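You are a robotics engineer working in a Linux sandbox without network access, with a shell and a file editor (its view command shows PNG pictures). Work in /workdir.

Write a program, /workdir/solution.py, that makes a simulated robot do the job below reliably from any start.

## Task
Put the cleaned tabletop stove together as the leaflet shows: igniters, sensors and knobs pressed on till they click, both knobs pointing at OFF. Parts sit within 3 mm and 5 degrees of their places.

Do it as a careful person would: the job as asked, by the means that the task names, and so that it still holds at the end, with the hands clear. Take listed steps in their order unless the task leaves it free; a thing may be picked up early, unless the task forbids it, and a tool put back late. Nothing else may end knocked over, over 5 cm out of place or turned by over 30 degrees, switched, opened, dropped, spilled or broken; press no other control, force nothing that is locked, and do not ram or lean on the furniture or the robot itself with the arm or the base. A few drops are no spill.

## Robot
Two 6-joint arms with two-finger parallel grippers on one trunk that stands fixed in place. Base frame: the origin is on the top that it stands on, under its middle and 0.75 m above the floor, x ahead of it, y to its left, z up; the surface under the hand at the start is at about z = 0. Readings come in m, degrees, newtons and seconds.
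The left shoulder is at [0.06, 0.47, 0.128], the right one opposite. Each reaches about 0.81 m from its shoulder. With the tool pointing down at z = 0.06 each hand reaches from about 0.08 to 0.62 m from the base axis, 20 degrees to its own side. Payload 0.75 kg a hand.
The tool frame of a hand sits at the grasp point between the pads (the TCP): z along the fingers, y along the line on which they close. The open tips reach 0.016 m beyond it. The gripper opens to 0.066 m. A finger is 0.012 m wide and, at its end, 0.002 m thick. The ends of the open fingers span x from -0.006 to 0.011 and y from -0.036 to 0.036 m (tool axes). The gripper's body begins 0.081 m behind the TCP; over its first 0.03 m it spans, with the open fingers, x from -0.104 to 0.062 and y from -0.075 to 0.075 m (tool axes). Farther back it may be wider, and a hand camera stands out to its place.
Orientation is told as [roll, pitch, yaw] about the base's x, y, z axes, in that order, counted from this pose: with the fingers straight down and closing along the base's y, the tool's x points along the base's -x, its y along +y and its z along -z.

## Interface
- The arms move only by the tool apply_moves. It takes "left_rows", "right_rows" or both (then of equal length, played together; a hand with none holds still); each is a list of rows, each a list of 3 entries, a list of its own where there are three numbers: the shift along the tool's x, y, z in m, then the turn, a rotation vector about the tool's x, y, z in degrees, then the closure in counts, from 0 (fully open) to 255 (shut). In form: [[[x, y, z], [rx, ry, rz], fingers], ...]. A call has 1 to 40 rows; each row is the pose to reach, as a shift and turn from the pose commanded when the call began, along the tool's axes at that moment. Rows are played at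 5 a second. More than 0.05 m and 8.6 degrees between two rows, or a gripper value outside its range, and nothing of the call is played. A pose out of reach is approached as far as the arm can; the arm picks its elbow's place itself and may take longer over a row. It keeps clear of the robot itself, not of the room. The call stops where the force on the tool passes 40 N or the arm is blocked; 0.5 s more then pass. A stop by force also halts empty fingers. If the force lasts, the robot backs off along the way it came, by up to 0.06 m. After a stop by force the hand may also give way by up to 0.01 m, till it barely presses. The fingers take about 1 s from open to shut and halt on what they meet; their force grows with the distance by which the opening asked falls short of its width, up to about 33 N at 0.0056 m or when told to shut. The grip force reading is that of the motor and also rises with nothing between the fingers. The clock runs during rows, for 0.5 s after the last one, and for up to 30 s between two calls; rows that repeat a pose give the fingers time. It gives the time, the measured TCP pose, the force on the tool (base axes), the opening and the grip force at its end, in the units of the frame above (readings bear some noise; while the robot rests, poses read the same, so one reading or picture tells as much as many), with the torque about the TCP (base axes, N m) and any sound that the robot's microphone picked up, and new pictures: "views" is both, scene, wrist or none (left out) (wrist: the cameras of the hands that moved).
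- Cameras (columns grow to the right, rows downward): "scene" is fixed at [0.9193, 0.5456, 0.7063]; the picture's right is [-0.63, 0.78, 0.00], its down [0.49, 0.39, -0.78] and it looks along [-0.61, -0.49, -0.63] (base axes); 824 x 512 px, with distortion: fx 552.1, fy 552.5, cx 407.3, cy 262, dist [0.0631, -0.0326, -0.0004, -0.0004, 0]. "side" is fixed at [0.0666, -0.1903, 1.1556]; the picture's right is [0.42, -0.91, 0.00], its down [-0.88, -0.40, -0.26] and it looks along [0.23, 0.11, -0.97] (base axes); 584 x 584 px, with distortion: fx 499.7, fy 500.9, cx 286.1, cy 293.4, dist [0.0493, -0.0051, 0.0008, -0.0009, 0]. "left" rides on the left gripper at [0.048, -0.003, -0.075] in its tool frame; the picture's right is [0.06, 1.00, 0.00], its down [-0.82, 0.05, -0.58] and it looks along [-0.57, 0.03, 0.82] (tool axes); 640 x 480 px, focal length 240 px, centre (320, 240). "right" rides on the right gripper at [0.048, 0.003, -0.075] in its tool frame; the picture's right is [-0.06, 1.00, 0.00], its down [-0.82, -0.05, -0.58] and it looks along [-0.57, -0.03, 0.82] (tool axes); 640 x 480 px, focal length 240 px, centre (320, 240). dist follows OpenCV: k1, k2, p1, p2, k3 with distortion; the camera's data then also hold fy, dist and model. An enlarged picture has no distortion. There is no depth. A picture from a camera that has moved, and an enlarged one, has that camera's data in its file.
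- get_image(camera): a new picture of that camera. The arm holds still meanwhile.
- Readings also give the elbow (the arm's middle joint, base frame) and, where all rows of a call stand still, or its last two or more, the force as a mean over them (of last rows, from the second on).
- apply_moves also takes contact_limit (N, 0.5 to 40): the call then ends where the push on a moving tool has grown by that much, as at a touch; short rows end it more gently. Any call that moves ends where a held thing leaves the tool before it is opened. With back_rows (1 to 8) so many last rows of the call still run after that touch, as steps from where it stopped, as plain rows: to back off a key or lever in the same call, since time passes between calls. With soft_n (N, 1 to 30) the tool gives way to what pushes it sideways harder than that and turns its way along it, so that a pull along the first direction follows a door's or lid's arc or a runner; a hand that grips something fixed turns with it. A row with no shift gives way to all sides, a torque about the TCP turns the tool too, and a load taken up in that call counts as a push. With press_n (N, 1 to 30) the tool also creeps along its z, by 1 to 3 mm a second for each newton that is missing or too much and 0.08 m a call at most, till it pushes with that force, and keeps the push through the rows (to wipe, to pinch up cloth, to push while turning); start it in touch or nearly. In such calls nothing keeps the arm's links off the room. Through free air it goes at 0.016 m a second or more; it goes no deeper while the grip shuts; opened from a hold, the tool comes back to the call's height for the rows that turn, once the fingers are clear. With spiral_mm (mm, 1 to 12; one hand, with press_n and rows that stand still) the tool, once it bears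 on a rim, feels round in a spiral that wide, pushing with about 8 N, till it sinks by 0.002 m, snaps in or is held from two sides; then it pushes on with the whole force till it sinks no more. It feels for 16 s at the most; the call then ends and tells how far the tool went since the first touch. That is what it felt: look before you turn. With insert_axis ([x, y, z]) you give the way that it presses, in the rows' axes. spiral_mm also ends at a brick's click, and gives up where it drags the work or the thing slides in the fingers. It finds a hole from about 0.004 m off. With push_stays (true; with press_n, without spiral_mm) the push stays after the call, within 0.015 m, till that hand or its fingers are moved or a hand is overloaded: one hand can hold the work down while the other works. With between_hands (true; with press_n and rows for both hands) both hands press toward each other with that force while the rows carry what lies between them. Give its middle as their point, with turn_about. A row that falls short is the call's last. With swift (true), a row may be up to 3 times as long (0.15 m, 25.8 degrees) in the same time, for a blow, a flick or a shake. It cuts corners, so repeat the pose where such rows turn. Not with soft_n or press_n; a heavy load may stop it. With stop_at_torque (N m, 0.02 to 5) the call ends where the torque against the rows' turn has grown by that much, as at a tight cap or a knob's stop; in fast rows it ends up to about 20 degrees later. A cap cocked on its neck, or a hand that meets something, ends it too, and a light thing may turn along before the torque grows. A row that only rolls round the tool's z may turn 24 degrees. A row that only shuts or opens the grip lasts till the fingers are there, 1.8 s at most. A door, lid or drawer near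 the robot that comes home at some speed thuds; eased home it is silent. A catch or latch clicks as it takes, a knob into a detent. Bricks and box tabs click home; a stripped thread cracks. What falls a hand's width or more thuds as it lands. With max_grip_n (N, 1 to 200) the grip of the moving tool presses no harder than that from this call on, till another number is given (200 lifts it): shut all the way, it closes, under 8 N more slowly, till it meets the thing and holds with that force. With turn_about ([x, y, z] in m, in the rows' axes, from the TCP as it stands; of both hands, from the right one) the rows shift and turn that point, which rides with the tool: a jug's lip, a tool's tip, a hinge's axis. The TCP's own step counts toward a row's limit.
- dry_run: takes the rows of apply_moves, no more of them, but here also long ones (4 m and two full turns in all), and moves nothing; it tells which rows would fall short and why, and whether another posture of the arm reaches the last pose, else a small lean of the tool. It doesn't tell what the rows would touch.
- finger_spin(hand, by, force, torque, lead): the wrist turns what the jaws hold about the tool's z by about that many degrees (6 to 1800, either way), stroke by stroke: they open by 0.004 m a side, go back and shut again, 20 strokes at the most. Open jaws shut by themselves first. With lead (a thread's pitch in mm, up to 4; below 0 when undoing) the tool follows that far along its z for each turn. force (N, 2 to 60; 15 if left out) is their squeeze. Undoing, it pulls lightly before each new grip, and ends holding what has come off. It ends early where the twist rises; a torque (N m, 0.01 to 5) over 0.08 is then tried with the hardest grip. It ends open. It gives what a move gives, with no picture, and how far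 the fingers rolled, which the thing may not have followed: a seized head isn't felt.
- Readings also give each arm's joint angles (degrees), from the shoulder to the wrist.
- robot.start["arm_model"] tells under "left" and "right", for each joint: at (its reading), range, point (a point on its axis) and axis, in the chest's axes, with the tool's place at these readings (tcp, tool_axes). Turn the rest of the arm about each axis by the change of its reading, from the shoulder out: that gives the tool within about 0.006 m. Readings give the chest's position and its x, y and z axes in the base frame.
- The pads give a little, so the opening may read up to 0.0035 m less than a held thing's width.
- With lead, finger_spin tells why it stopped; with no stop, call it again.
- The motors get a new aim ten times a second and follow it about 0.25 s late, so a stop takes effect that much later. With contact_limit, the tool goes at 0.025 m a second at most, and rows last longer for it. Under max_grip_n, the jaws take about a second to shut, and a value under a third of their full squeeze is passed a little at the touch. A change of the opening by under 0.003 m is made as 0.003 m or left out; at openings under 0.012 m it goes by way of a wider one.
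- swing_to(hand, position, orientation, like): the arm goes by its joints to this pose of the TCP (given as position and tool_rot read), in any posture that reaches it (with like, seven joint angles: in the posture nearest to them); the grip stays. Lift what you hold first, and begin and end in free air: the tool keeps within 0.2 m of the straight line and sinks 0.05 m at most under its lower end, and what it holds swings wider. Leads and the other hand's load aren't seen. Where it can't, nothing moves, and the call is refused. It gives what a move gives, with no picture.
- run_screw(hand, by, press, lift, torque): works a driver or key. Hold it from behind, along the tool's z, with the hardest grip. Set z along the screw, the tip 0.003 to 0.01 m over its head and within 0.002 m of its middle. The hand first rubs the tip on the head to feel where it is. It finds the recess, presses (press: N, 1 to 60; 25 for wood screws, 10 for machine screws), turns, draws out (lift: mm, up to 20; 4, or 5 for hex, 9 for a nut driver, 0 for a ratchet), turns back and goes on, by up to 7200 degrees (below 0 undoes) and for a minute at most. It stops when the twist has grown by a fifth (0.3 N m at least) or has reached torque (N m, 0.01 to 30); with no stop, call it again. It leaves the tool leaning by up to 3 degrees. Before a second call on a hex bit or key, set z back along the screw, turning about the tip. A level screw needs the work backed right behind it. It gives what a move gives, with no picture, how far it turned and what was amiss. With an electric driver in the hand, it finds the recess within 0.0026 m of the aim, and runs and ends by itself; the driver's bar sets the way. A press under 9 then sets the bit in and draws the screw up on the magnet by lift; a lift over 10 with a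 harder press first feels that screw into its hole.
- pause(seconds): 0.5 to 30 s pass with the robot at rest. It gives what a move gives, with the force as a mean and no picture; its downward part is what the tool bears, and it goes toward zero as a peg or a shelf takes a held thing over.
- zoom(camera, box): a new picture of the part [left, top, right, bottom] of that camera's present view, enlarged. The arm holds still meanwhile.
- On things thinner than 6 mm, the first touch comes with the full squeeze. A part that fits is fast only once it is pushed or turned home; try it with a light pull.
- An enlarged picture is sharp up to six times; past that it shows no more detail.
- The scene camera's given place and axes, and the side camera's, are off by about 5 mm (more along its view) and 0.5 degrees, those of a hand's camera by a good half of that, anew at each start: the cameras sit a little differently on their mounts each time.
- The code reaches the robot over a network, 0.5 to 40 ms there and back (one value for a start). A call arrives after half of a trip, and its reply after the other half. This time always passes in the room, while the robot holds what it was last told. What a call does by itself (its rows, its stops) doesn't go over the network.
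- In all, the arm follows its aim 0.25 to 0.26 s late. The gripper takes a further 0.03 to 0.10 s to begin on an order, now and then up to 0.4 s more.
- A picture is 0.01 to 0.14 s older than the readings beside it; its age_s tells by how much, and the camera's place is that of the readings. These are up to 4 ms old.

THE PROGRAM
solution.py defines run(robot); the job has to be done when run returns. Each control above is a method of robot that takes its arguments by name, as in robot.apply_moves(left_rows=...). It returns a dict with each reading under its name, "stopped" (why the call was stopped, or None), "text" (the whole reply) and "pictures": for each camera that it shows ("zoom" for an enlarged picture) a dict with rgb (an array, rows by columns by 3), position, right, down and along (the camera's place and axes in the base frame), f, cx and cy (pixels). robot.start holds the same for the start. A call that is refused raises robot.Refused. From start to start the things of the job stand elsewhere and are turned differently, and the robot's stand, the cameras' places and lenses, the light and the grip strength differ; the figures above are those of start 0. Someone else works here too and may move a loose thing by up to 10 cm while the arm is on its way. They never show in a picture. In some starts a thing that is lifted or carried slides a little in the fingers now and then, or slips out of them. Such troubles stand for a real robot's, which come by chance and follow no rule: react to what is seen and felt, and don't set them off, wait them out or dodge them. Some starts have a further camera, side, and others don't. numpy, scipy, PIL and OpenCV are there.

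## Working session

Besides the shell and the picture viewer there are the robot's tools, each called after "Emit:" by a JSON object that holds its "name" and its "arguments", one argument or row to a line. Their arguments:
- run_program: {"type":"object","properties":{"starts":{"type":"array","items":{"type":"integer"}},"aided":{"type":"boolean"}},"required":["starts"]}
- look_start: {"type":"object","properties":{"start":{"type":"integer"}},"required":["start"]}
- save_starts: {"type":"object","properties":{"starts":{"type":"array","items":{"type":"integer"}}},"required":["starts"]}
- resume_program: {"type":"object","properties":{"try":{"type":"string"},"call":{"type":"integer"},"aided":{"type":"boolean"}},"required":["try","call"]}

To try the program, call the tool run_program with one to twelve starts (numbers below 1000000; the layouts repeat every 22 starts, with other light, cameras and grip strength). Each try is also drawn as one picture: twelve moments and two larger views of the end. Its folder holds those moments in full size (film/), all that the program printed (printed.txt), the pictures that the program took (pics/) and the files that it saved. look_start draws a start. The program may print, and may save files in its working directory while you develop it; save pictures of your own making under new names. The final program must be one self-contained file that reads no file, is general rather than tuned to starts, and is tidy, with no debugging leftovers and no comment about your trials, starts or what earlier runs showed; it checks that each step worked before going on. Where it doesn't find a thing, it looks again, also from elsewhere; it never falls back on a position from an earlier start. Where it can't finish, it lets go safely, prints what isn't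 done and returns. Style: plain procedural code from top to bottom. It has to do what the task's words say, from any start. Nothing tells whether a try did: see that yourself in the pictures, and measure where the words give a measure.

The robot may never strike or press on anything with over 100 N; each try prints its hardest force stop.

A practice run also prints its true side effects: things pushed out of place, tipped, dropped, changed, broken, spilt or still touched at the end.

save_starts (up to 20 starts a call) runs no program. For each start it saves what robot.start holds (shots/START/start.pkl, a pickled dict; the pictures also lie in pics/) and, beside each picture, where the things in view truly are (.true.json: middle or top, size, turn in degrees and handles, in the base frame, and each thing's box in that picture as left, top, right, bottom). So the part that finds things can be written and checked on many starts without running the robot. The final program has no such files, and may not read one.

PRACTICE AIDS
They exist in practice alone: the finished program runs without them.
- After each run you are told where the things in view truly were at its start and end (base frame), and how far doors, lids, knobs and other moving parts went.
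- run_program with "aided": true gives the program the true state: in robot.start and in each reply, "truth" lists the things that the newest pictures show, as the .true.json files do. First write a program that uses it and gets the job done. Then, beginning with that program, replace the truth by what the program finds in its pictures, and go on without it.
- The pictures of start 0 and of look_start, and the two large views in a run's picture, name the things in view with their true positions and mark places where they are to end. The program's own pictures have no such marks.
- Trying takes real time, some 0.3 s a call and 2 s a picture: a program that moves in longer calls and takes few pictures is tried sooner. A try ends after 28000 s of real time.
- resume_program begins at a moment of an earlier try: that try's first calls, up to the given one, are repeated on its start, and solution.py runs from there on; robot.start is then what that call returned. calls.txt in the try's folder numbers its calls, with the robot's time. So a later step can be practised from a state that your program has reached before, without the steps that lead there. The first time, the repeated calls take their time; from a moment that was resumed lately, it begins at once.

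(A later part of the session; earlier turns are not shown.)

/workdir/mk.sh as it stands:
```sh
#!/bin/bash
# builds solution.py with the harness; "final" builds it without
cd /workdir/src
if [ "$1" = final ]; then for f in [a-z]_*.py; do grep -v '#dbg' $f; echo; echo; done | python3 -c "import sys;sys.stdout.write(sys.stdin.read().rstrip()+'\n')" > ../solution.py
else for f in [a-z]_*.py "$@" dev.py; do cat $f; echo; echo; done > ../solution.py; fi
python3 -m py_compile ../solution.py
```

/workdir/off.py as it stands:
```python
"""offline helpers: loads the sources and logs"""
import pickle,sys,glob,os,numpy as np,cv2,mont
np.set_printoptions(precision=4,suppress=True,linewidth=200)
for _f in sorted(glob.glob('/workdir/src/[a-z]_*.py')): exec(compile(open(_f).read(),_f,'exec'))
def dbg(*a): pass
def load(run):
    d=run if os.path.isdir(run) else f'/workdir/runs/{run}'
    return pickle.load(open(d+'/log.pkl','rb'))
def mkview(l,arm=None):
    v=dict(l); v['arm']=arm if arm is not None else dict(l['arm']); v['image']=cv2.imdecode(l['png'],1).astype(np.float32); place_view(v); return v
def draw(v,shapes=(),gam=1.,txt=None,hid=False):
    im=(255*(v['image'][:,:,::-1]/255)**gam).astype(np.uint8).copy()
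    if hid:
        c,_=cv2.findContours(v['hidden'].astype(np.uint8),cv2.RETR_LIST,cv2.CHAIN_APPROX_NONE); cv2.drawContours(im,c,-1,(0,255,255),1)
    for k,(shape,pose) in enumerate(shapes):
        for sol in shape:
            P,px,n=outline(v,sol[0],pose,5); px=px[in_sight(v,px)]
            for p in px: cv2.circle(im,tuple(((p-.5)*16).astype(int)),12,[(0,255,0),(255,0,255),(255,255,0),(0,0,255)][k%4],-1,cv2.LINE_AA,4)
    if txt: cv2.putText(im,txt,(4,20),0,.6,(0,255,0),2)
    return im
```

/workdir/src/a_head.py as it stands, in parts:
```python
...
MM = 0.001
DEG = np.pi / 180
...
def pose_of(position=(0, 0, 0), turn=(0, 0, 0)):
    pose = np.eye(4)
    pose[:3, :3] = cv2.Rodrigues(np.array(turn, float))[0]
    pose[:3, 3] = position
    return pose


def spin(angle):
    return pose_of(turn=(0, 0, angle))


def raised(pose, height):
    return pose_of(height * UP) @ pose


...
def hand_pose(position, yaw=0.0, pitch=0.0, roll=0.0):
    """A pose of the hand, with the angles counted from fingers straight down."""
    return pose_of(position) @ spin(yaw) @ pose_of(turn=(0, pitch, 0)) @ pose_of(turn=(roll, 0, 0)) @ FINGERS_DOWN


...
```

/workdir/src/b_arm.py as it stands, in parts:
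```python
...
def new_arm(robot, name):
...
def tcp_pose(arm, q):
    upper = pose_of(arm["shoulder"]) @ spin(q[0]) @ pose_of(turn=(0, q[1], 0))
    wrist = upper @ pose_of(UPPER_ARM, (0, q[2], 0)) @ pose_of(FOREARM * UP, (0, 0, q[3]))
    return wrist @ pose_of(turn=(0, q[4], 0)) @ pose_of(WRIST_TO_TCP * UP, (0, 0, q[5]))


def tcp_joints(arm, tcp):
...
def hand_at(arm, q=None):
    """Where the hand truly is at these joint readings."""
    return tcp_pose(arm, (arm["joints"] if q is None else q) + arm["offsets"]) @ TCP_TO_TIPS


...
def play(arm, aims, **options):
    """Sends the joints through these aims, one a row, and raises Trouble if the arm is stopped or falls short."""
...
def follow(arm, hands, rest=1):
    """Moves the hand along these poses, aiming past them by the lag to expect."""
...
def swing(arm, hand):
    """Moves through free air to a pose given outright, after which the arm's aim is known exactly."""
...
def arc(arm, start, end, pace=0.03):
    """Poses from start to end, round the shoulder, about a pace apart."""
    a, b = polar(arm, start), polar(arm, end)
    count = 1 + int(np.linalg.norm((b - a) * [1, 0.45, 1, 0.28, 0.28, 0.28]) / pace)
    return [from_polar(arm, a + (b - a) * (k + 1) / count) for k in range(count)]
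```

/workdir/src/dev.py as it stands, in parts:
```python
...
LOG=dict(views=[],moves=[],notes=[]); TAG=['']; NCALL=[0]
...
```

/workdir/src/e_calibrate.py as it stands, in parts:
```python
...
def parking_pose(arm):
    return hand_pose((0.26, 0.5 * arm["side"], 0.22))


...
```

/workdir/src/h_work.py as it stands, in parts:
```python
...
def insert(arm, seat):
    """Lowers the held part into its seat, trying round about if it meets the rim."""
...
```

View /workdir/tmp/a.png

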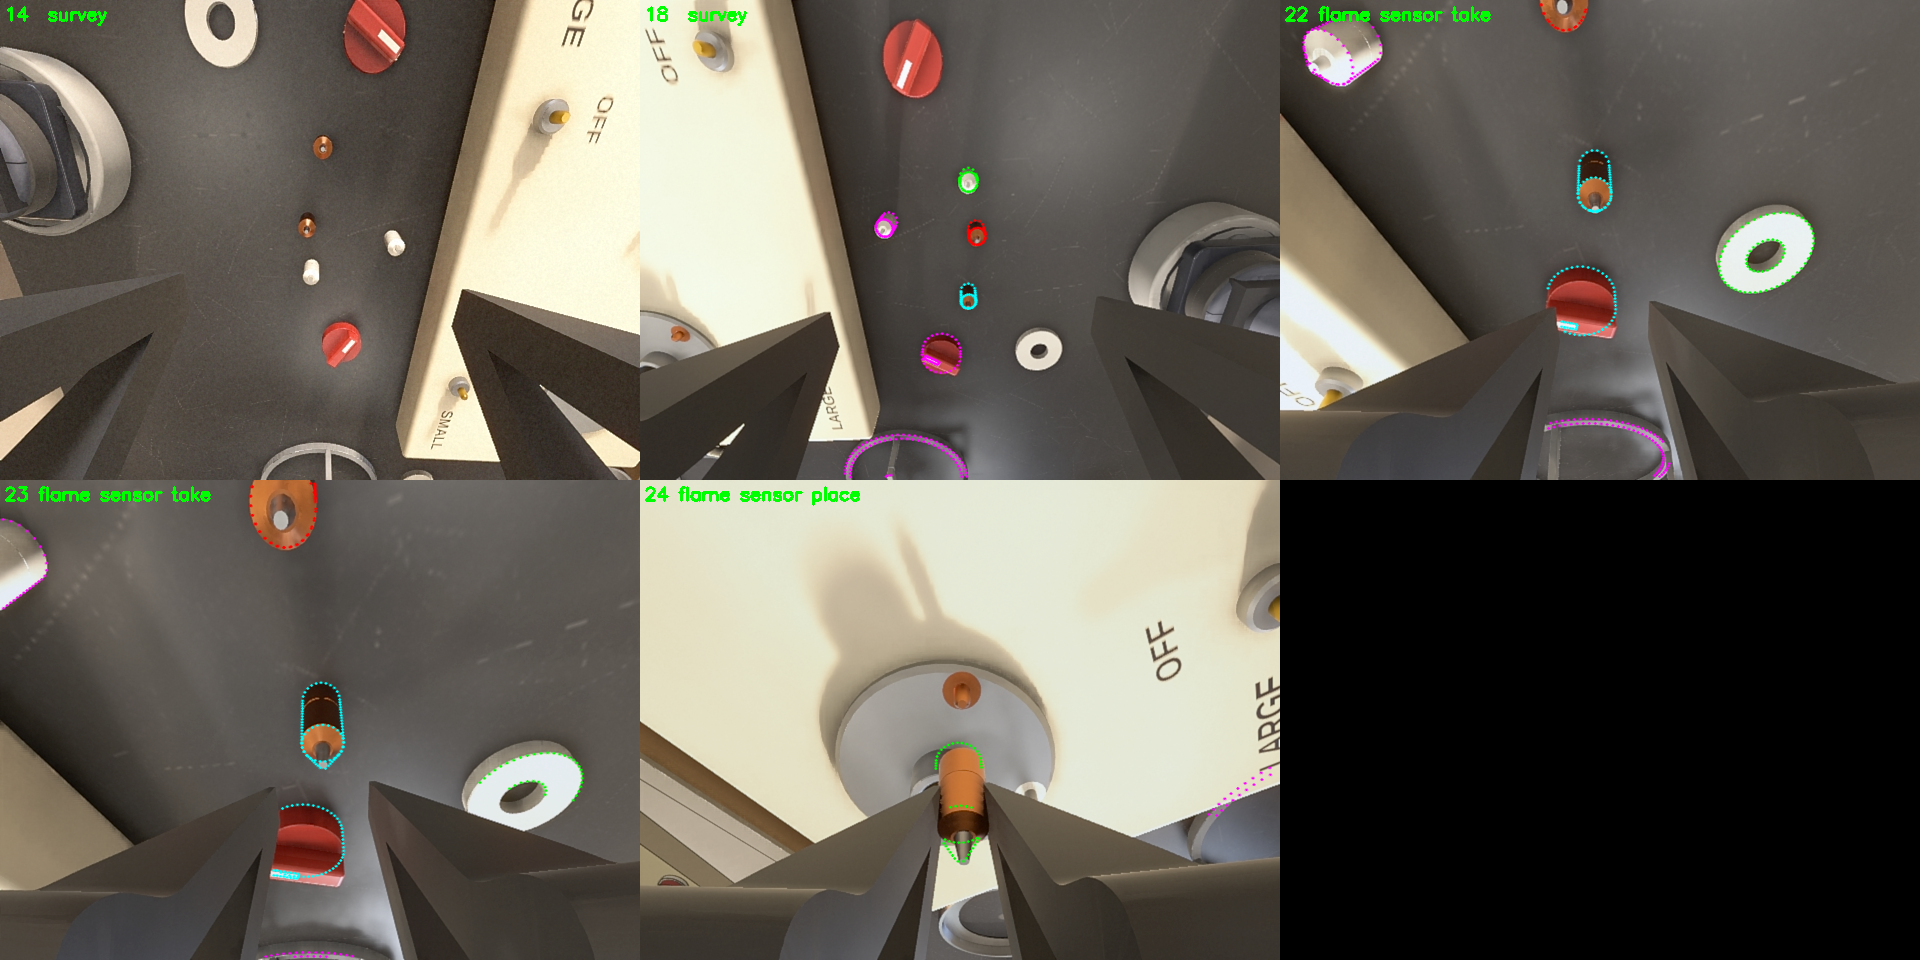

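```bash
cd /workdir && tail -15 runs/015_start0/calls.txt | cut -c1-300; python3 - <<'E'
from off import *
L=load('015_start0'); M=L['moves']
for a,b in zip(M,M[1:]):
    if a['call']>=59: print(a['call'],'q',(a['joints']/DEG).round(2),'lag',((a['joints']-b['aim'])/DEG).round(2),a['reply'].get('right_mean force'),[ (k,v) for k,v in a['reply'].items() if not k.startswith(('left','right','chest','clock','stopped'))], a['reply']['right_finger_gap'])
print(M[-1]['reply'])
E
```

```text
72 145.9 s apply_moves
73 146.8 s apply_moves
74 147.8 s apply_moves
75 148.7 s apply_moves
76 149.6 s apply_moves
77 150.6 s apply_moves
78 151.5 s apply_moves
79 152.4 s apply_moves
80 153.3 s apply_moves
81 154.5 s apply_moves
82 155.6 s apply_moves
83 156.7 s apply_moves
84 157.9 s apply_moves
85 159.0 s apply_moves
86 160.4 s apply_moves
59 q [53.49 36.97 53.36  3.34 72.36 -9.23] lag [ 0.01  0.55  0.83 -0.14  0.24  0.13] None [] 0.0108
61 q [53.51 37.61 56.99  3.64 68.13 -9.55] lag [ 0.15  0.4   0.13  0.04 -0.04 -0.16] None [] 0.0108
62 q [53.43 37.74 57.97  3.48 67.5  -9.25] lag [ 0.17  0.38  0.38  0.29 -0.06 -0.33] None [] 0.0108
63 q [53.45 37.94 57.18  3.17 68.05 -9.17] lag [ 0.2   0.58  0.48 -0.02  0.49  0.13] None [] 0.0108
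64 q [53.41 37.93 58.17  3.64 67.14 -9.44] lag [ 0.21  1.81  0.29 -0.17  0.1   0.04] None [] 0.0108
65 q [53.37 37.88 57.29  3.47 68.15 -9.27] lag [ 0.17  1.93  0.5   0.06  0.41 -0.15] None [] 0.0108
66 q [53.38 37.88 57.44  3.65 67.41 -9.25] lag [-0.05  2.04 -0.41 -0.08  0.61  0.24] None [] 0.0108
67 q [53.42 37.82 58.35  3.38 67.03 -9.53] lag [-0.01  2.1   0.22  0.07 -0.19  0.07] None [] 0.0108
68 q [53.42 37.75 57.17  3.35 67.97 -8.98] lag [-0.02  2.09  0.3  -0.38  0.25  0.16] None [] 0.0108
69 q [53.4  37.73 58.09  3.9  67.16 -9.55] lag [-0.03  2.07  0.05  0.01  0.19  0.25] None [] 0.0108
70 q [53.4  37.76 58.98  3.71 65.8  -9.63] lag [-0.03  0.73 -0.11  0.47  0.17 -0.24] None [] 0.0108
71 q [53.2  38.06 57.14  3.08 68.16 -9.29] lag [ 0.1   0.77  0.38 -0.    0.3  -0.03] None [] 0.0108
72 q [53.16 38.04 57.2   3.52 67.79 -9.59] lag [-0.21  1.87 -0.33 -0.32  0.67  0.15] None [] 0.0108
73 q [53.29 37.98 58.07  3.78 67.01 -9.52] lag [-0.18  1.81  0.46 -0.08 -0.04 -0.15] None [] 0.0108
74 q [53.32 37.97 57.53  3.6  67.84 -9.39] lag [-0.16  1.8   1.34  0.25 -0.23 -0.02] None [] 0.0108
75 q [53.33 37.97 57.09  3.56 67.67 -9.91] lag [ 0.1   0.7   1.15  0.26  0.03 -0.15] None [] 0.0108
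76 q [53.34 38.11 57.1   3.14 68.25 -8.89] lag [ 0.17  0.8   0.34 -0.16  0.25  0.17] None [] 0.0108
77 q [53.31 38.17 57.19  3.68 67.09 -9.52] lag [ 0.22  2.02  0.25 -0.3  -0.08  0.43] None [] 0.0108
78 q [53.29 38.13 57.23  3.45 67.96 -9.54] lag [ 0.24  2.13  0.2  -0.12 -0.14  0.41] None [] 0.0108
79 q [53.3  38.14 58.48  4.11 66.29 -9.88] lag [ 0.25  0.92 -0.02  0.15  0.43  0.07] None [] 0.0108
80 q [53.51 38.   59.62  3.53 64.99 -9.68] lag [ 0.47  0.51  0.36  0.37  0.07 -0.32] None [] 0.0108
81 q [53.58 38.   59.66  3.37 64.93 -9.46] lag [ 0.53 -0.06  0.04  0.23 -0.07 -0.09] [-1.11, 0.35, 7.78] [] 0.0108
82 q [53.58 38.   59.68  3.37 64.9  -9.46] lag [ 0.53 -0.9  -0.46  0.25 -0.23 -0.09] [-1.47, 0.34, 14.83] [] 0.0108
83 q [53.58 38.11 59.7   3.46 64.89 -9.51] lag [ 0.53 -1.63 -0.97  0.37 -0.38 -0.14] [-0.95, -0.22, 21.54] [('heard', 'snap')] 0.0108
84 q [53.61 38.04 60.58  3.35 63.96 -9.38] lag [ 0.57 -2.54 -0.62  0.29 -1.43 -0.  ] [1.75, 3.82, 23.8] [] 0.0108
85 q [53.62 38.11 60.49  3.34 64.08 -9.07] lag [ 0.58 -3.31 -1.24  0.29 -1.45  0.3 ] [1.34, 3.22, 31.45] [] 0.0108
{'stopped': 'stopped in row 3 (right hand): the force on the tool passed its limit at 40 N (the readings are from after the stop); the commanded pose is now the measured one', 'clock': 160.4, 'left_position': [0.2592, 0.5045, 0.2357], 'left_tool_rot': [1.7, 1.3, 2.5], 'left_contact_force': [0.4, -0.5, -0.4], 'left_mean force': [-0.08, -0.28, -0.07], 'left_torque': [-0.04, -0.03, -0.01], 'left_finger_gap': 0.0659, 'left_gripper_force': 0.0, 'left_joint angles': [-8.0, -29.1, 0.0, 116.0, -1.8, 94.2, -5.7], 'left_elbow': [-0.0331, 0.4571, 0.4187], 'right_position': [0.4005, 0.0095, 0.0924], 'right_tool_rot': [0.6, -17.7, 61.8], 'right_contact_force': [-0.3, -1.7, 2.5], 'right_mean force': [2.74, 4.55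, 38.99], 'right_torque': [-0.03, 0.07, 0.01], 'right_finger_gap': 0.0108, 'right_gripper_force': 32.6, 'right_joint angles': [53.6, 38.0, 0.0, 60.5, 3.4, 64.1, -9.3], 'right_elbow': [0.1979, -0.2829, 0.3282], "right joints allow a turn about the tool's z of": [180.0, -160.0], 'chest position': [0.0002, 0.0001, 0.1281], 'chest axes': [[1.0, 0.0, 0.0], [0.0, 1.0, 0.0], [0.0, 0.0, 1.0]], 'stops so far': '1, the hardest at 40 N', 'stopped in row 3 (right hand)': 'the force on the tool passed its limit at 40 N (the readings are from after the stop); the commanded pose is now the measured one'}
```

```bash
cd /workdir && cat > src/exp3.py <<'E'
def run(robot):
    arms=[new_arm(robot,n) for n in('left','right')]
    for arm in arms: swing(arm,parking_pose(arm))
    rng=np.random.default_rng(1); R=LOG['R']=[]
    for arm,P in ((arms[1],hand_pose((.4,0,.14),60*DEG,-16*DEG)),(arms[0],hand_pose((.33,.1,.12),-50*DEG,0))):
        follow(arm,arc(arm,hand_at(arm),P)); swing(arm,P); a0=arm['aim'].copy()
        def rec(tag): R.append((arm['name'],tag,arm['aim'].copy(),arm['joints'].copy()))
        rec('start')
        for j,st in ((0,.05),(1,.2),(2,.13),(3,.07),(4,.07)):
            for d in [1]*10+[-1]*20+[1]*10:
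                play(arm,[arm['aim']+np.eye(6)[j]*d*st*DEG]); rec('stair%d'%j)
        for n in (1,3,8):
            for k in range(20):
                b=a0+rng.uniform(-1,1,6)*[.6,1.5,1.5,1,1,1]*DEG; a=arm['aim']
                play(arm,[a+(b-a)*(i+1)/n for i in range(n)]+[b]); rec('ramp%d'%n)
        A=np.array([.3,1.2,1.1,.5,.5,.5])*DEG
        for n,per,amp in ((8,2,1),(8,2,2),(16,2,1.5),(16,4,1.2)):
            for k in range(12):
                b=a0+rng.uniform(-1,1,6)*[.3,.5,.5,.5,.5,.5]*DEG
                play(arm,[b+A*amp*np.cos(2*np.pi*i/per)*(1-i/n) for i in range(n)]+[b]); rec('dither%d_%d_%g'%(n,per,amp))
        for pace in (.001,.003,.008):
            for k in range(10):
                Q=pose_of(rng.uniform(-3,3,3)*MM)@tcp_pose(arm,a0)
                play(arm,[tcp_joints(arm,raised(Q,.024))]*2); rec('up')
                play(arm,[tcp_joints(arm,raised(Q,h)) for h in np.arange(.024-pace,-1e-6,-pace)]+[tcp_joints(arm,Q)]); rec('down%g'%pace)
        follow(arm,arc(arm,hand_at(arm),parking_pose(arm)))
E
./mk.sh exp3.py
```

```text
(no output)
```

Emit:
{"name": "run_program", "arguments": {
  "starts": [0],
  "aided": true
}}

```text
start 0: the program ran to its end; ended at 1080 s after 744 calls; force stops 0; side effects: none; picture: runs/016_start0/film.png
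truly, at the start (base frame, m): drip ring middle [0.502, 0.245, 0.008], turned -85.0 degrees; large burner base middle [0.244, 0.388, 0.014], turned -118.0 degrees; large flame ring middle [0.341, 0.398, 0.008], turned -87.0 degrees; large burner cap middle [0.323, 0.48, 0.007], turned -78.0 degrees; pan support middle [0.268, 0.241, 0.034], turned -89.0 degrees; knob bezel middle [0.122, 0.071, 0.004], turned -58.0 degrees; drip ring middle [0.527, -0.347, 0.008], turned -93.0 degrees; small burner base middle [0.277, -0.49, 0.014], turned -106.0 degrees; small flame ring middle [0.357, -0.485, 0.008], turned -74.0 degrees; small burner cap middle [0.443, -0.473, 0.007], turned -85.0 degrees; pan support middle [0.205, -0.351, 0.034], turned -95.0 degrees; knob bezel middle [0.325, -0.337, 0.004], turned -101.0 degrees; igniter middle [0.183, -0.075, 0.017], turned -176.0 degrees; flame sensor middle [0.186, 0.012, 0.017], turned -143.0 degrees; stove knob middle [0.213, 0.071, 0.013], turned -121.0 degrees; igniter middle [0.246, -0.048, 0.017], turned -175.0 degrees
truly, at the end (base frame, m): drip ring middle [0.502, 0.245, 0.008], turned -85.0 degrees; large burner base middle [0.244, 0.388, 0.014], turned -118.0 degrees; large flame ring middle [0.341, 0.398, 0.008], turned -87.0 degrees; large burner cap middle [0.323, 0.48, 0.007], turned -78.0 degrees; pan support middle [0.268, 0.241, 0.034], turned -89.0 degrees; knob bezel middle [0.122, 0.071, 0.004], turned -58.0 degrees; drip ring middle [0.527, -0.347, 0.008], turned -93.0 degrees; small burner base middle [0.277, -0.49, 0.014], turned -106.0 degrees; small flame ring middle [0.357, -0.485, 0.008], turned -74.0 degrees; small burner cap middle [0.443, -0.473, 0.007], turned -85.0 degrees; pan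 support middle [0.205, -0.351, 0.034], turned -95.0 degrees; knob bezel middle [0.325, -0.337, 0.004], turned -101.0 degrees; igniter middle [0.183, -0.075, 0.017], turned -176.0 degrees; flame sensor middle [0.186, 0.012, 0.017], turned -143.0 degrees; stove knob middle [0.213, 0.071, 0.013], turned -121.0 degrees; igniter middle [0.246, -0.048, 0.017], turned -175.0 degrees
```

```bash
cd /workdir && cat > tmp/sid.py <<'E'
import sys; sys.path.insert(0,'/workdir')
from off import *
L=load(sys.argv[1]); R=L['R']
for name in ('right','left'):
    arm=dict(shoulder=np.array([.06,.47*(1 if name=='left' else -1),.128]),offsets=np.zeros(6))
    r=[x for x in R if x[0]==name]; print(name,r[0][2]/DEG)
    for j in range(5):
        s=[x for x in r if x[1]=='stair%d'%j]
        if not s: continue
        print(' j',j,'q  ',' '.join('%.2f'%((x[3][j]-r[0][2][j])/DEG) for x in s)); print('     lag',' '.join('%.2f'%((x[3][j]-x[2][j])/DEG) for x in s))
    for tag in dict.fromkeys(x[1] for x in r):
        if tag[:4] in('star','stai'): continue
        s=[x for x in r if x[1]==tag]; lag=np.array([x[3]-x[2] for x in s])/DEG
        E=np.array([hand_at(arm,x[3])[:3,3]-hand_at(arm,x[2])[:3,3] for x in s])/MM
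        b=r[0][2][0]; E=E@spin(b)[:3,:3]
        print(' %-16s lag'%tag,lag.mean(0).round(2),'sd',lag.std(0).round(2),' tip rad/tan/z',E.mean(0).round(1),'sd',E.std(0).round(2))
E
python3 tmp/sid.py 016_start0
```

```text
right [53.4939 34.9707 50.6845  1.8389 76.7302 -6.6783]
 j 0 q   0.09 0.10 0.10 0.10 0.13 0.20 0.18 0.19 0.20 0.21 0.21 0.22 0.21 0.22 0.22 0.22 0.22 0.21 0.21 0.17 0.12 0.09 -0.06 -0.07 -0.11 -0.11 -0.19 -0.26 -0.25 -0.26 -0.26 -0.24 -0.27 -0.26 -0.26 -0.25 -0.25 -0.25 -0.24 -0.28
     lag 0.04 -0.00 -0.05 -0.10 -0.12 -0.10 -0.17 -0.21 -0.25 -0.29 -0.24 -0.18 -0.14 -0.08 -0.03 0.02 0.07 0.11 0.16 0.17 0.17 0.19 0.09 0.13 0.14 0.19 0.16 0.14 0.20 0.24 0.19 0.16 0.08 0.04 -0.01 -0.05 -0.10 -0.15 -0.19 -0.28
 j 1 q   0.80 0.88 0.93 0.88 0.85 0.95 1.35 1.45 1.50 1.48 1.44 1.48 1.54 1.53 1.53 1.55 1.49 1.47 1.49 1.44 1.38 1.39 0.83 0.78 0.87 0.66 0.45 0.15 -0.50 -0.49 -0.48 -0.51 -0.50 -0.56 -0.52 -0.48 -0.51 -0.52 -0.32 -0.18
     lag 0.60 0.48 0.33 0.08 -0.15 -0.25 -0.05 -0.15 -0.30 -0.52 -0.36 -0.12 0.14 0.33 0.53 0.75 0.89 1.07 1.29 1.44 1.58 1.79 1.43 1.58 1.87 1.86 1.85 1.75 1.30 1.51 1.32 1.09 0.90 0.64 0.48 0.32 0.09 -0.12 -0.12 -0.18
 j 2 q   1.50 1.68 1.70 1.54 1.99 2.19 2.10 2.21 2.25 2.86 3.02 2.53 2.47 2.47 2.14 1.93 1.82 1.80 1.70 1.64 1.64 1.46 1.43 1.43 1.43 1.25 1.37 0.97 0.64 0.29 0.29 0.33 0.65 0.64 0.74 0.79 1.13 1.53 1.45 1.93
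     lag 1.37 1.42 1.31 1.02 1.34 1.41 1.19 1.17 1.08 1.56 1.85 1.49 1.56 1.69 1.49 1.41 1.43 1.54 1.57 1.64 1.77 1.72 1.82 1.95 2.08 2.03 2.28 2.01 1.81 1.59 1.46 1.37 1.56 1.42 1.39 1.31 1.52 1.79 1.58 1.93
 j 3 q   0.15 0.15 0.15 0.15 0.15 0.15 0.15 0.15 0.54 0.54 0.54 0.65 0.65 0.65 0.30 0.31 0.31 0.31 0.31 0.34 0.16 0.10 0.10 0.10 -0.23 -0.23 -0.23 -0.23 -0.51 -0.51 -0.51 -0.51 -0.49 -0.50 -0.50 -0.43 -0.42 -0.42 -0.42 -0.42
     lag 0.08 0.01 -0.06 -0.13 -0.20 -0.27 -0.34 -0.41 -0.09 -0.16 -0.09 0.09 0.16 0.23 -0.05 0.03 0.10 0.17 0.24 0.34 0.23 0.24 0.31 0.38 0.12 0.19 0.26 0.33 0.12 0.19 0.12 0.05 -0.00 -0.08 -0.15 -0.15 -0.21 -0.28 -0.35 -0.42
 j 4 q   0.08 0.06 -0.12 -0.09 -0.09 -0.10 -0.10 -0.11 -0.16 0.01 -0.10 0.04 0.08 0.08 0.11 0.16 0.34 -0.38 -0.40 -0.28 -0.27 -0.22 -0.18 -0.11 -1.04 -1.13 -1.14 -1.19 -1.19 -1.50 -1.53 -1.51 -1.49 -1.47 -0.43 -0.52 -0.52 -0.51 -0.51 -0.51
     lag 0.01 -0.08 -0.33 -0.37 -0.44 -0.52 -0.59 -0.67 -0.79 -0.69 -0.73 -0.52 -0.41 -0.34 -0.24 -0.12 0.13 -0.52 -0.47 -0.28 -0.20 -0.08 0.03 0.17 -0.69 -0.71 -0.65 -0.63 -0.56 -0.80 -0.90 -0.95 -1.00 -1.05 -0.08 -0.24 -0.31 -0.37 -0.44 -0.51
 ramp1            lag [-0.11  0.92  1.37 -0.02 -0.34 -0.1 ] sd [0.16 0.81 0.49 0.23 0.27 0.23]  tip rad/tan/z [ -3.   -1.2 -17.5] sd [1.6  1.41 7.11]
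 ramp3            lag [ 0.02  0.82  1.45 -0.01 -0.4  -0.08] sd [0.14 0.69 0.48 0.19 0.27 0.21]  tip rad/tan/z [ -3.    0.2 -17.1] sd [1.28 1.69 8.  ]
 ramp8            lag [ 0.02  0.84  1.47  0.04 -0.42 -0.01] sd [0.18 0.67 0.44 0.19 0.32 0.18]  tip rad/tan/z [ -2.9   0.3 -17.3] sd [1.22 1.74 6.57]
 dither8_2_1      lag [ 0.02  0.58  1.9   0.01 -0.63  0.  ] sd [0.12 0.27 0.4  0.12 0.23 0.15]  tip rad/tan/z [ -3.9   0.2 -17.1] sd [1.17 1.34 2.48]
 dither8_2_2      lag [-0.    0.51  1.91  0.06 -0.74 -0.09] sd [0.13 0.32 0.44 0.07 0.37 0.2 ]  tip rad/tan/z [ -3.6   0.2 -16.4] sd [0.7  1.16 3.11]
 dither16_2_1.5   lag [-0.05  0.68  1.75  0.04 -0.61 -0.14] sd [0.07 0.15 0.27 0.1  0.27 0.18]  tip rad/tan/z [ -3.4  -0.4 -17.2] sd [0.98 0.46 2.33]
 dither16_4_1.2   lag [-0.03  0.63  2.03  0.09 -0.87 -0.05] sd [0.11 0.18 0.16 0.13 0.22 0.15]  tip rad/tan/z [ -3.5   0.  -18.2] sd [0.67 1.04 2.33]
 up               lag [-0.01  0.01  2.99  0.09 -1.26 -0.28] sd [0.15 0.62 0.64 0.07 0.33 0.15]  tip rad/tan/z [ -4.    0.2 -17.3] sd [1.04 1.44 5.89]
 down0.001        lag [-0.01  0.87  1.72  0.11 -0.74 -0.16] sd [0.08 0.34 0.24 0.06 0.13 0.06]  tip rad/tan/z [ -2.8   0.2 -18.8] sd [0.43 0.75 3.44]
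 down0.003        lag [-0.04  1.06  1.57  0.03 -0.69 -0.19] sd [0.1  0.38 0.32 0.06 0.17 0.11]  tip rad/tan/z [ -2.4  -0.3 -19.8] sd [0.57 0.91 3.93]
 down0.008        lag [ 0.08  0.86  1.65  0.03 -0.79 -0.06] sd [0.11 0.32 0.38 0.05 0.23 0.09]  tip rad/tan/z [ -2.4   0.9 -18.2] sd [0.59 1.05 3.7 ]
left [-53.8471  20.6611  77.132    0.      80.6633  -3.8471]
 j 0 q   -0.13 -0.06 -0.07 0.01 0.01 0.12 0.13 0.21 0.28 0.31 0.27 0.28 0.28 0.28 0.28 0.28 0.24 0.23 0.22 0.22 0.16 0.13 0.13 -0.08 -0.10 -0.18 -0.25 -0.30 -0.31 -0.40 -0.40 -0.40 -0.40 -0.40 -0.40 -0.40 -0.40 -0.35 -0.28 -0.28
     lag -0.18 -0.16 -0.22 -0.19 -0.24 -0.18 -0.22 -0.19 -0.17 -0.19 -0.18 -0.12 -0.07 -0.02 0.03 0.08 0.09 0.13 0.17 0.22 0.21 0.23 0.28 0.12 0.15 0.12 0.10 0.10 0.14 0.10 0.05 0.00 -0.05 -0.10 -0.15 -0.20 -0.25 -0.25 -0.23 -0.28
 j 1 q   0.72 0.83 0.87 0.80 0.86 1.18 1.25 1.94 1.94 2.01 2.08 2.08 2.02 2.04 2.06 2.07 2.01 2.01 1.94 1.70 1.70 1.29 1.24 1.20 0.98 0.76 0.54 0.28 0.08 -0.14 -0.24 -0.24 -0.27 -0.27 -0.30 -0.26 -0.25 -0.05 0.09 0.48
     lag 0.52 0.43 0.27 -0.00 -0.14 -0.02 -0.15 0.34 0.14 0.01 0.28 0.48 0.62 0.84 1.06 1.27 1.41 1.61 1.74 1.70 1.90 1.69 1.84 2.00 1.98 1.96 1.94 1.88 1.88 1.86 1.56 1.36 1.13 0.93 0.70 0.54 0.35 0.35 0.29 0.48
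 j 2 q   0.40 0.40 0.61 0.69 0.92 1.25 1.35 1.39 1.32 1.85 1.76 1.76 1.59 1.21 1.16 1.16 1.01 1.01 0.95 0.46 0.45 0.27 0.24 0.20 0.09 -0.52 -0.56 -0.56 -0.51 -0.77 -0.91 -0.95 -0.95 -0.91 -0.73 -0.75 -0.74 -0.53 -0.11 -0.01
     lag 0.27 0.14 0.22 0.17 0.27 0.47 0.44 0.35 0.15 0.55 0.59 0.72 0.68 0.43 0.51 0.64 0.62 0.75 0.82 0.46 0.58 0.53 0.63 0.72 0.74 0.26 0.35 0.48 0.66 0.53 0.26 0.09 -0.04 -0.13 -0.08 -0.23 -0.35 -0.27 0.02 -0.01
 j 3 q   0.13 0.13 0.13 0.13 0.13 0.13 0.54 0.54 0.53 0.53 0.53 0.53 0.53 0.53 0.53 0.22 0.22 0.22 0.22 0.22 0.22 0.22 -0.07 -0.07 -0.27 -0.27 -0.27 -0.27 -0.27 -0.28 -0.28 -0.28 -0.28 -0.28 -0.28 -0.28 -0.28 -0.28 -0.28 -0.28
     lag 0.06 -0.01 -0.08 -0.15 -0.22 -0.29 0.05 -0.02 -0.10 -0.17 -0.10 -0.03 0.04 0.11 0.18 -0.06 0.01 0.08 0.15 0.22 0.29 0.36 0.14 0.21 0.08 0.15 0.22 0.29 0.36 0.42 0.35 0.28 0.21 0.14 0.07 0.00 -0.07 -0.14 -0.21 -0.28
 j 4 q   0.10 0.10 0.10 0.10 0.10 0.23 0.17 0.17 0.17 0.78 0.84 0.75 0.75 0.73 0.76 0.62 0.65 0.66 0.67 0.22 0.06 0.06 0.06 -0.15 -0.17 -0.17 -0.16 -0.22 -0.22 -0.21 -0.35 -0.34 -0.43 -0.46 -0.48 -0.48 -0.51 -0.51 -0.38 -0.38
     lag 0.03 -0.04 -0.11 -0.18 -0.25 -0.19 -0.32 -0.39 -0.46 0.08 0.21 0.19 0.26 0.31 0.41 0.34 0.44 0.52 0.60 0.22 0.13 0.20 0.27 0.13 0.18 0.25 0.33 0.34 0.41 0.49 0.28 0.22 0.06 -0.04 -0.13 -0.20 -0.30 -0.37 -0.31 -0.38
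 ramp1            lag [0.09 1.04 0.33 0.   0.02 0.03] sd [0.14 0.79 0.44 0.25 0.31 0.25]  tip rad/tan/z [ -1.7   0.8 -10.1] sd [1.73 0.99 5.3 ]
 ramp3            lag [0.09 1.1  0.45 0.   0.03 0.02] sd [0.16 0.56 0.35 0.2  0.26 0.17]  tip rad/tan/z [ -2.2   0.7 -11.1] sd [1.36 1.29 4.76]
 ramp8            lag [ 0.07  0.97  0.4  -0.03  0.02  0.04] sd [0.16 0.66 0.29 0.13 0.2  0.21]  tip rad/tan/z [-1.9  0.4 -9.8] sd [1.39 1.18 5.05]
 dither8_2_1      lag [ 0.03  1.16  0.49 -0.03 -0.04  0.01] sd [0.09 0.25 0.24 0.05 0.14 0.16]  tip rad/tan/z [ -2.2   0.2 -11.9] sd [0.87 0.64 2.43]
 dither8_2_2      lag [ 0.05  1.05  0.33 -0.02  0.06 -0.05] sd [0.14 0.23 0.41 0.07 0.26 0.19]  tip rad/tan/z [ -1.8   0.3 -10.1] sd [1.26 1.14 2.15]
 dither16_2_1.5   lag [ 0.04  0.95  0.46 -0.02 -0.   -0.03] sd [0.11 0.13 0.19 0.05 0.22 0.16]  tip rad/tan/z [ -2.1   0.2 -10. ] sd [0.99 0.87 1.81]
 dither16_4_1.2   lag [ 0.1   1.    0.55 -0.08 -0.01  0.02] sd [0.06 0.19 0.28 0.07 0.18 0.12]  tip rad/tan/z [ -2.5   0.6 -10.9] sd [0.72 0.47 1.83]
 up               lag [ 0.09  1.47  0.51 -0.01 -0.01 -0.18] sd [0.13 0.46 0.43 0.03 0.22 0.14]  tip rad/tan/z [ -1.6   0.6 -14.4] sd [1.29 1.03 3.37]
 down0.001        lag [ 0.09  0.76 -0.1  -0.03  0.47 -0.15] sd [0.04 0.28 0.16 0.05 0.11 0.06]  tip rad/tan/z [-1.3  0.6 -5.6] sd [0.46 0.36 2.1 ]
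 down0.003        lag [ 0.07  0.95 -0.33  0.    0.47 -0.18] sd [0.1  0.32 0.15 0.03 0.09 0.1 ]  tip rad/tan/z [-0.3  0.6 -5.9] sd [0.4  0.73 2.44]
 down0.008        lag [ 0.08  1.19 -0.53  0.    0.57 -0.19] sd [0.13 0.38 0.28 0.03 0.18 0.12]  tip rad/tan/z [ 0.2  0.6 -6.8] sd [0.72 0.99 2.6 ]
```

```bash
cd /workdir && ls && wc -l src/*.py dev.py && cat mk.sh && cat dev.py && cat src/a_head.py src/b_arm.py
```

```text
__pycache__
ba.py
ba1.py
ba2.py
blob.py
c0.py
cal.py
cal2.py
exp.py
fing.py
lagfit.py
lib0.py
lib1.py
lib2.py
lm.py
mk.sh
mont.py
off.py
pics
runs
shots
show.py
solution.py
src
start0
tmp
tri.py
   90 src/a_head.py
  180 src/b_arm.py
  171 src/c_vision.py
   76 src/d_stove.py
   39 src/dev.py
   61 src/e_calibrate.py
   19 src/exp1.py
   37 src/exp2.py
   26 src/exp3.py
  104 src/f_parts.py
  150 src/g_room.py
  149 src/h_work.py
 1102 totalwc: dev.py: No such file or directory
```

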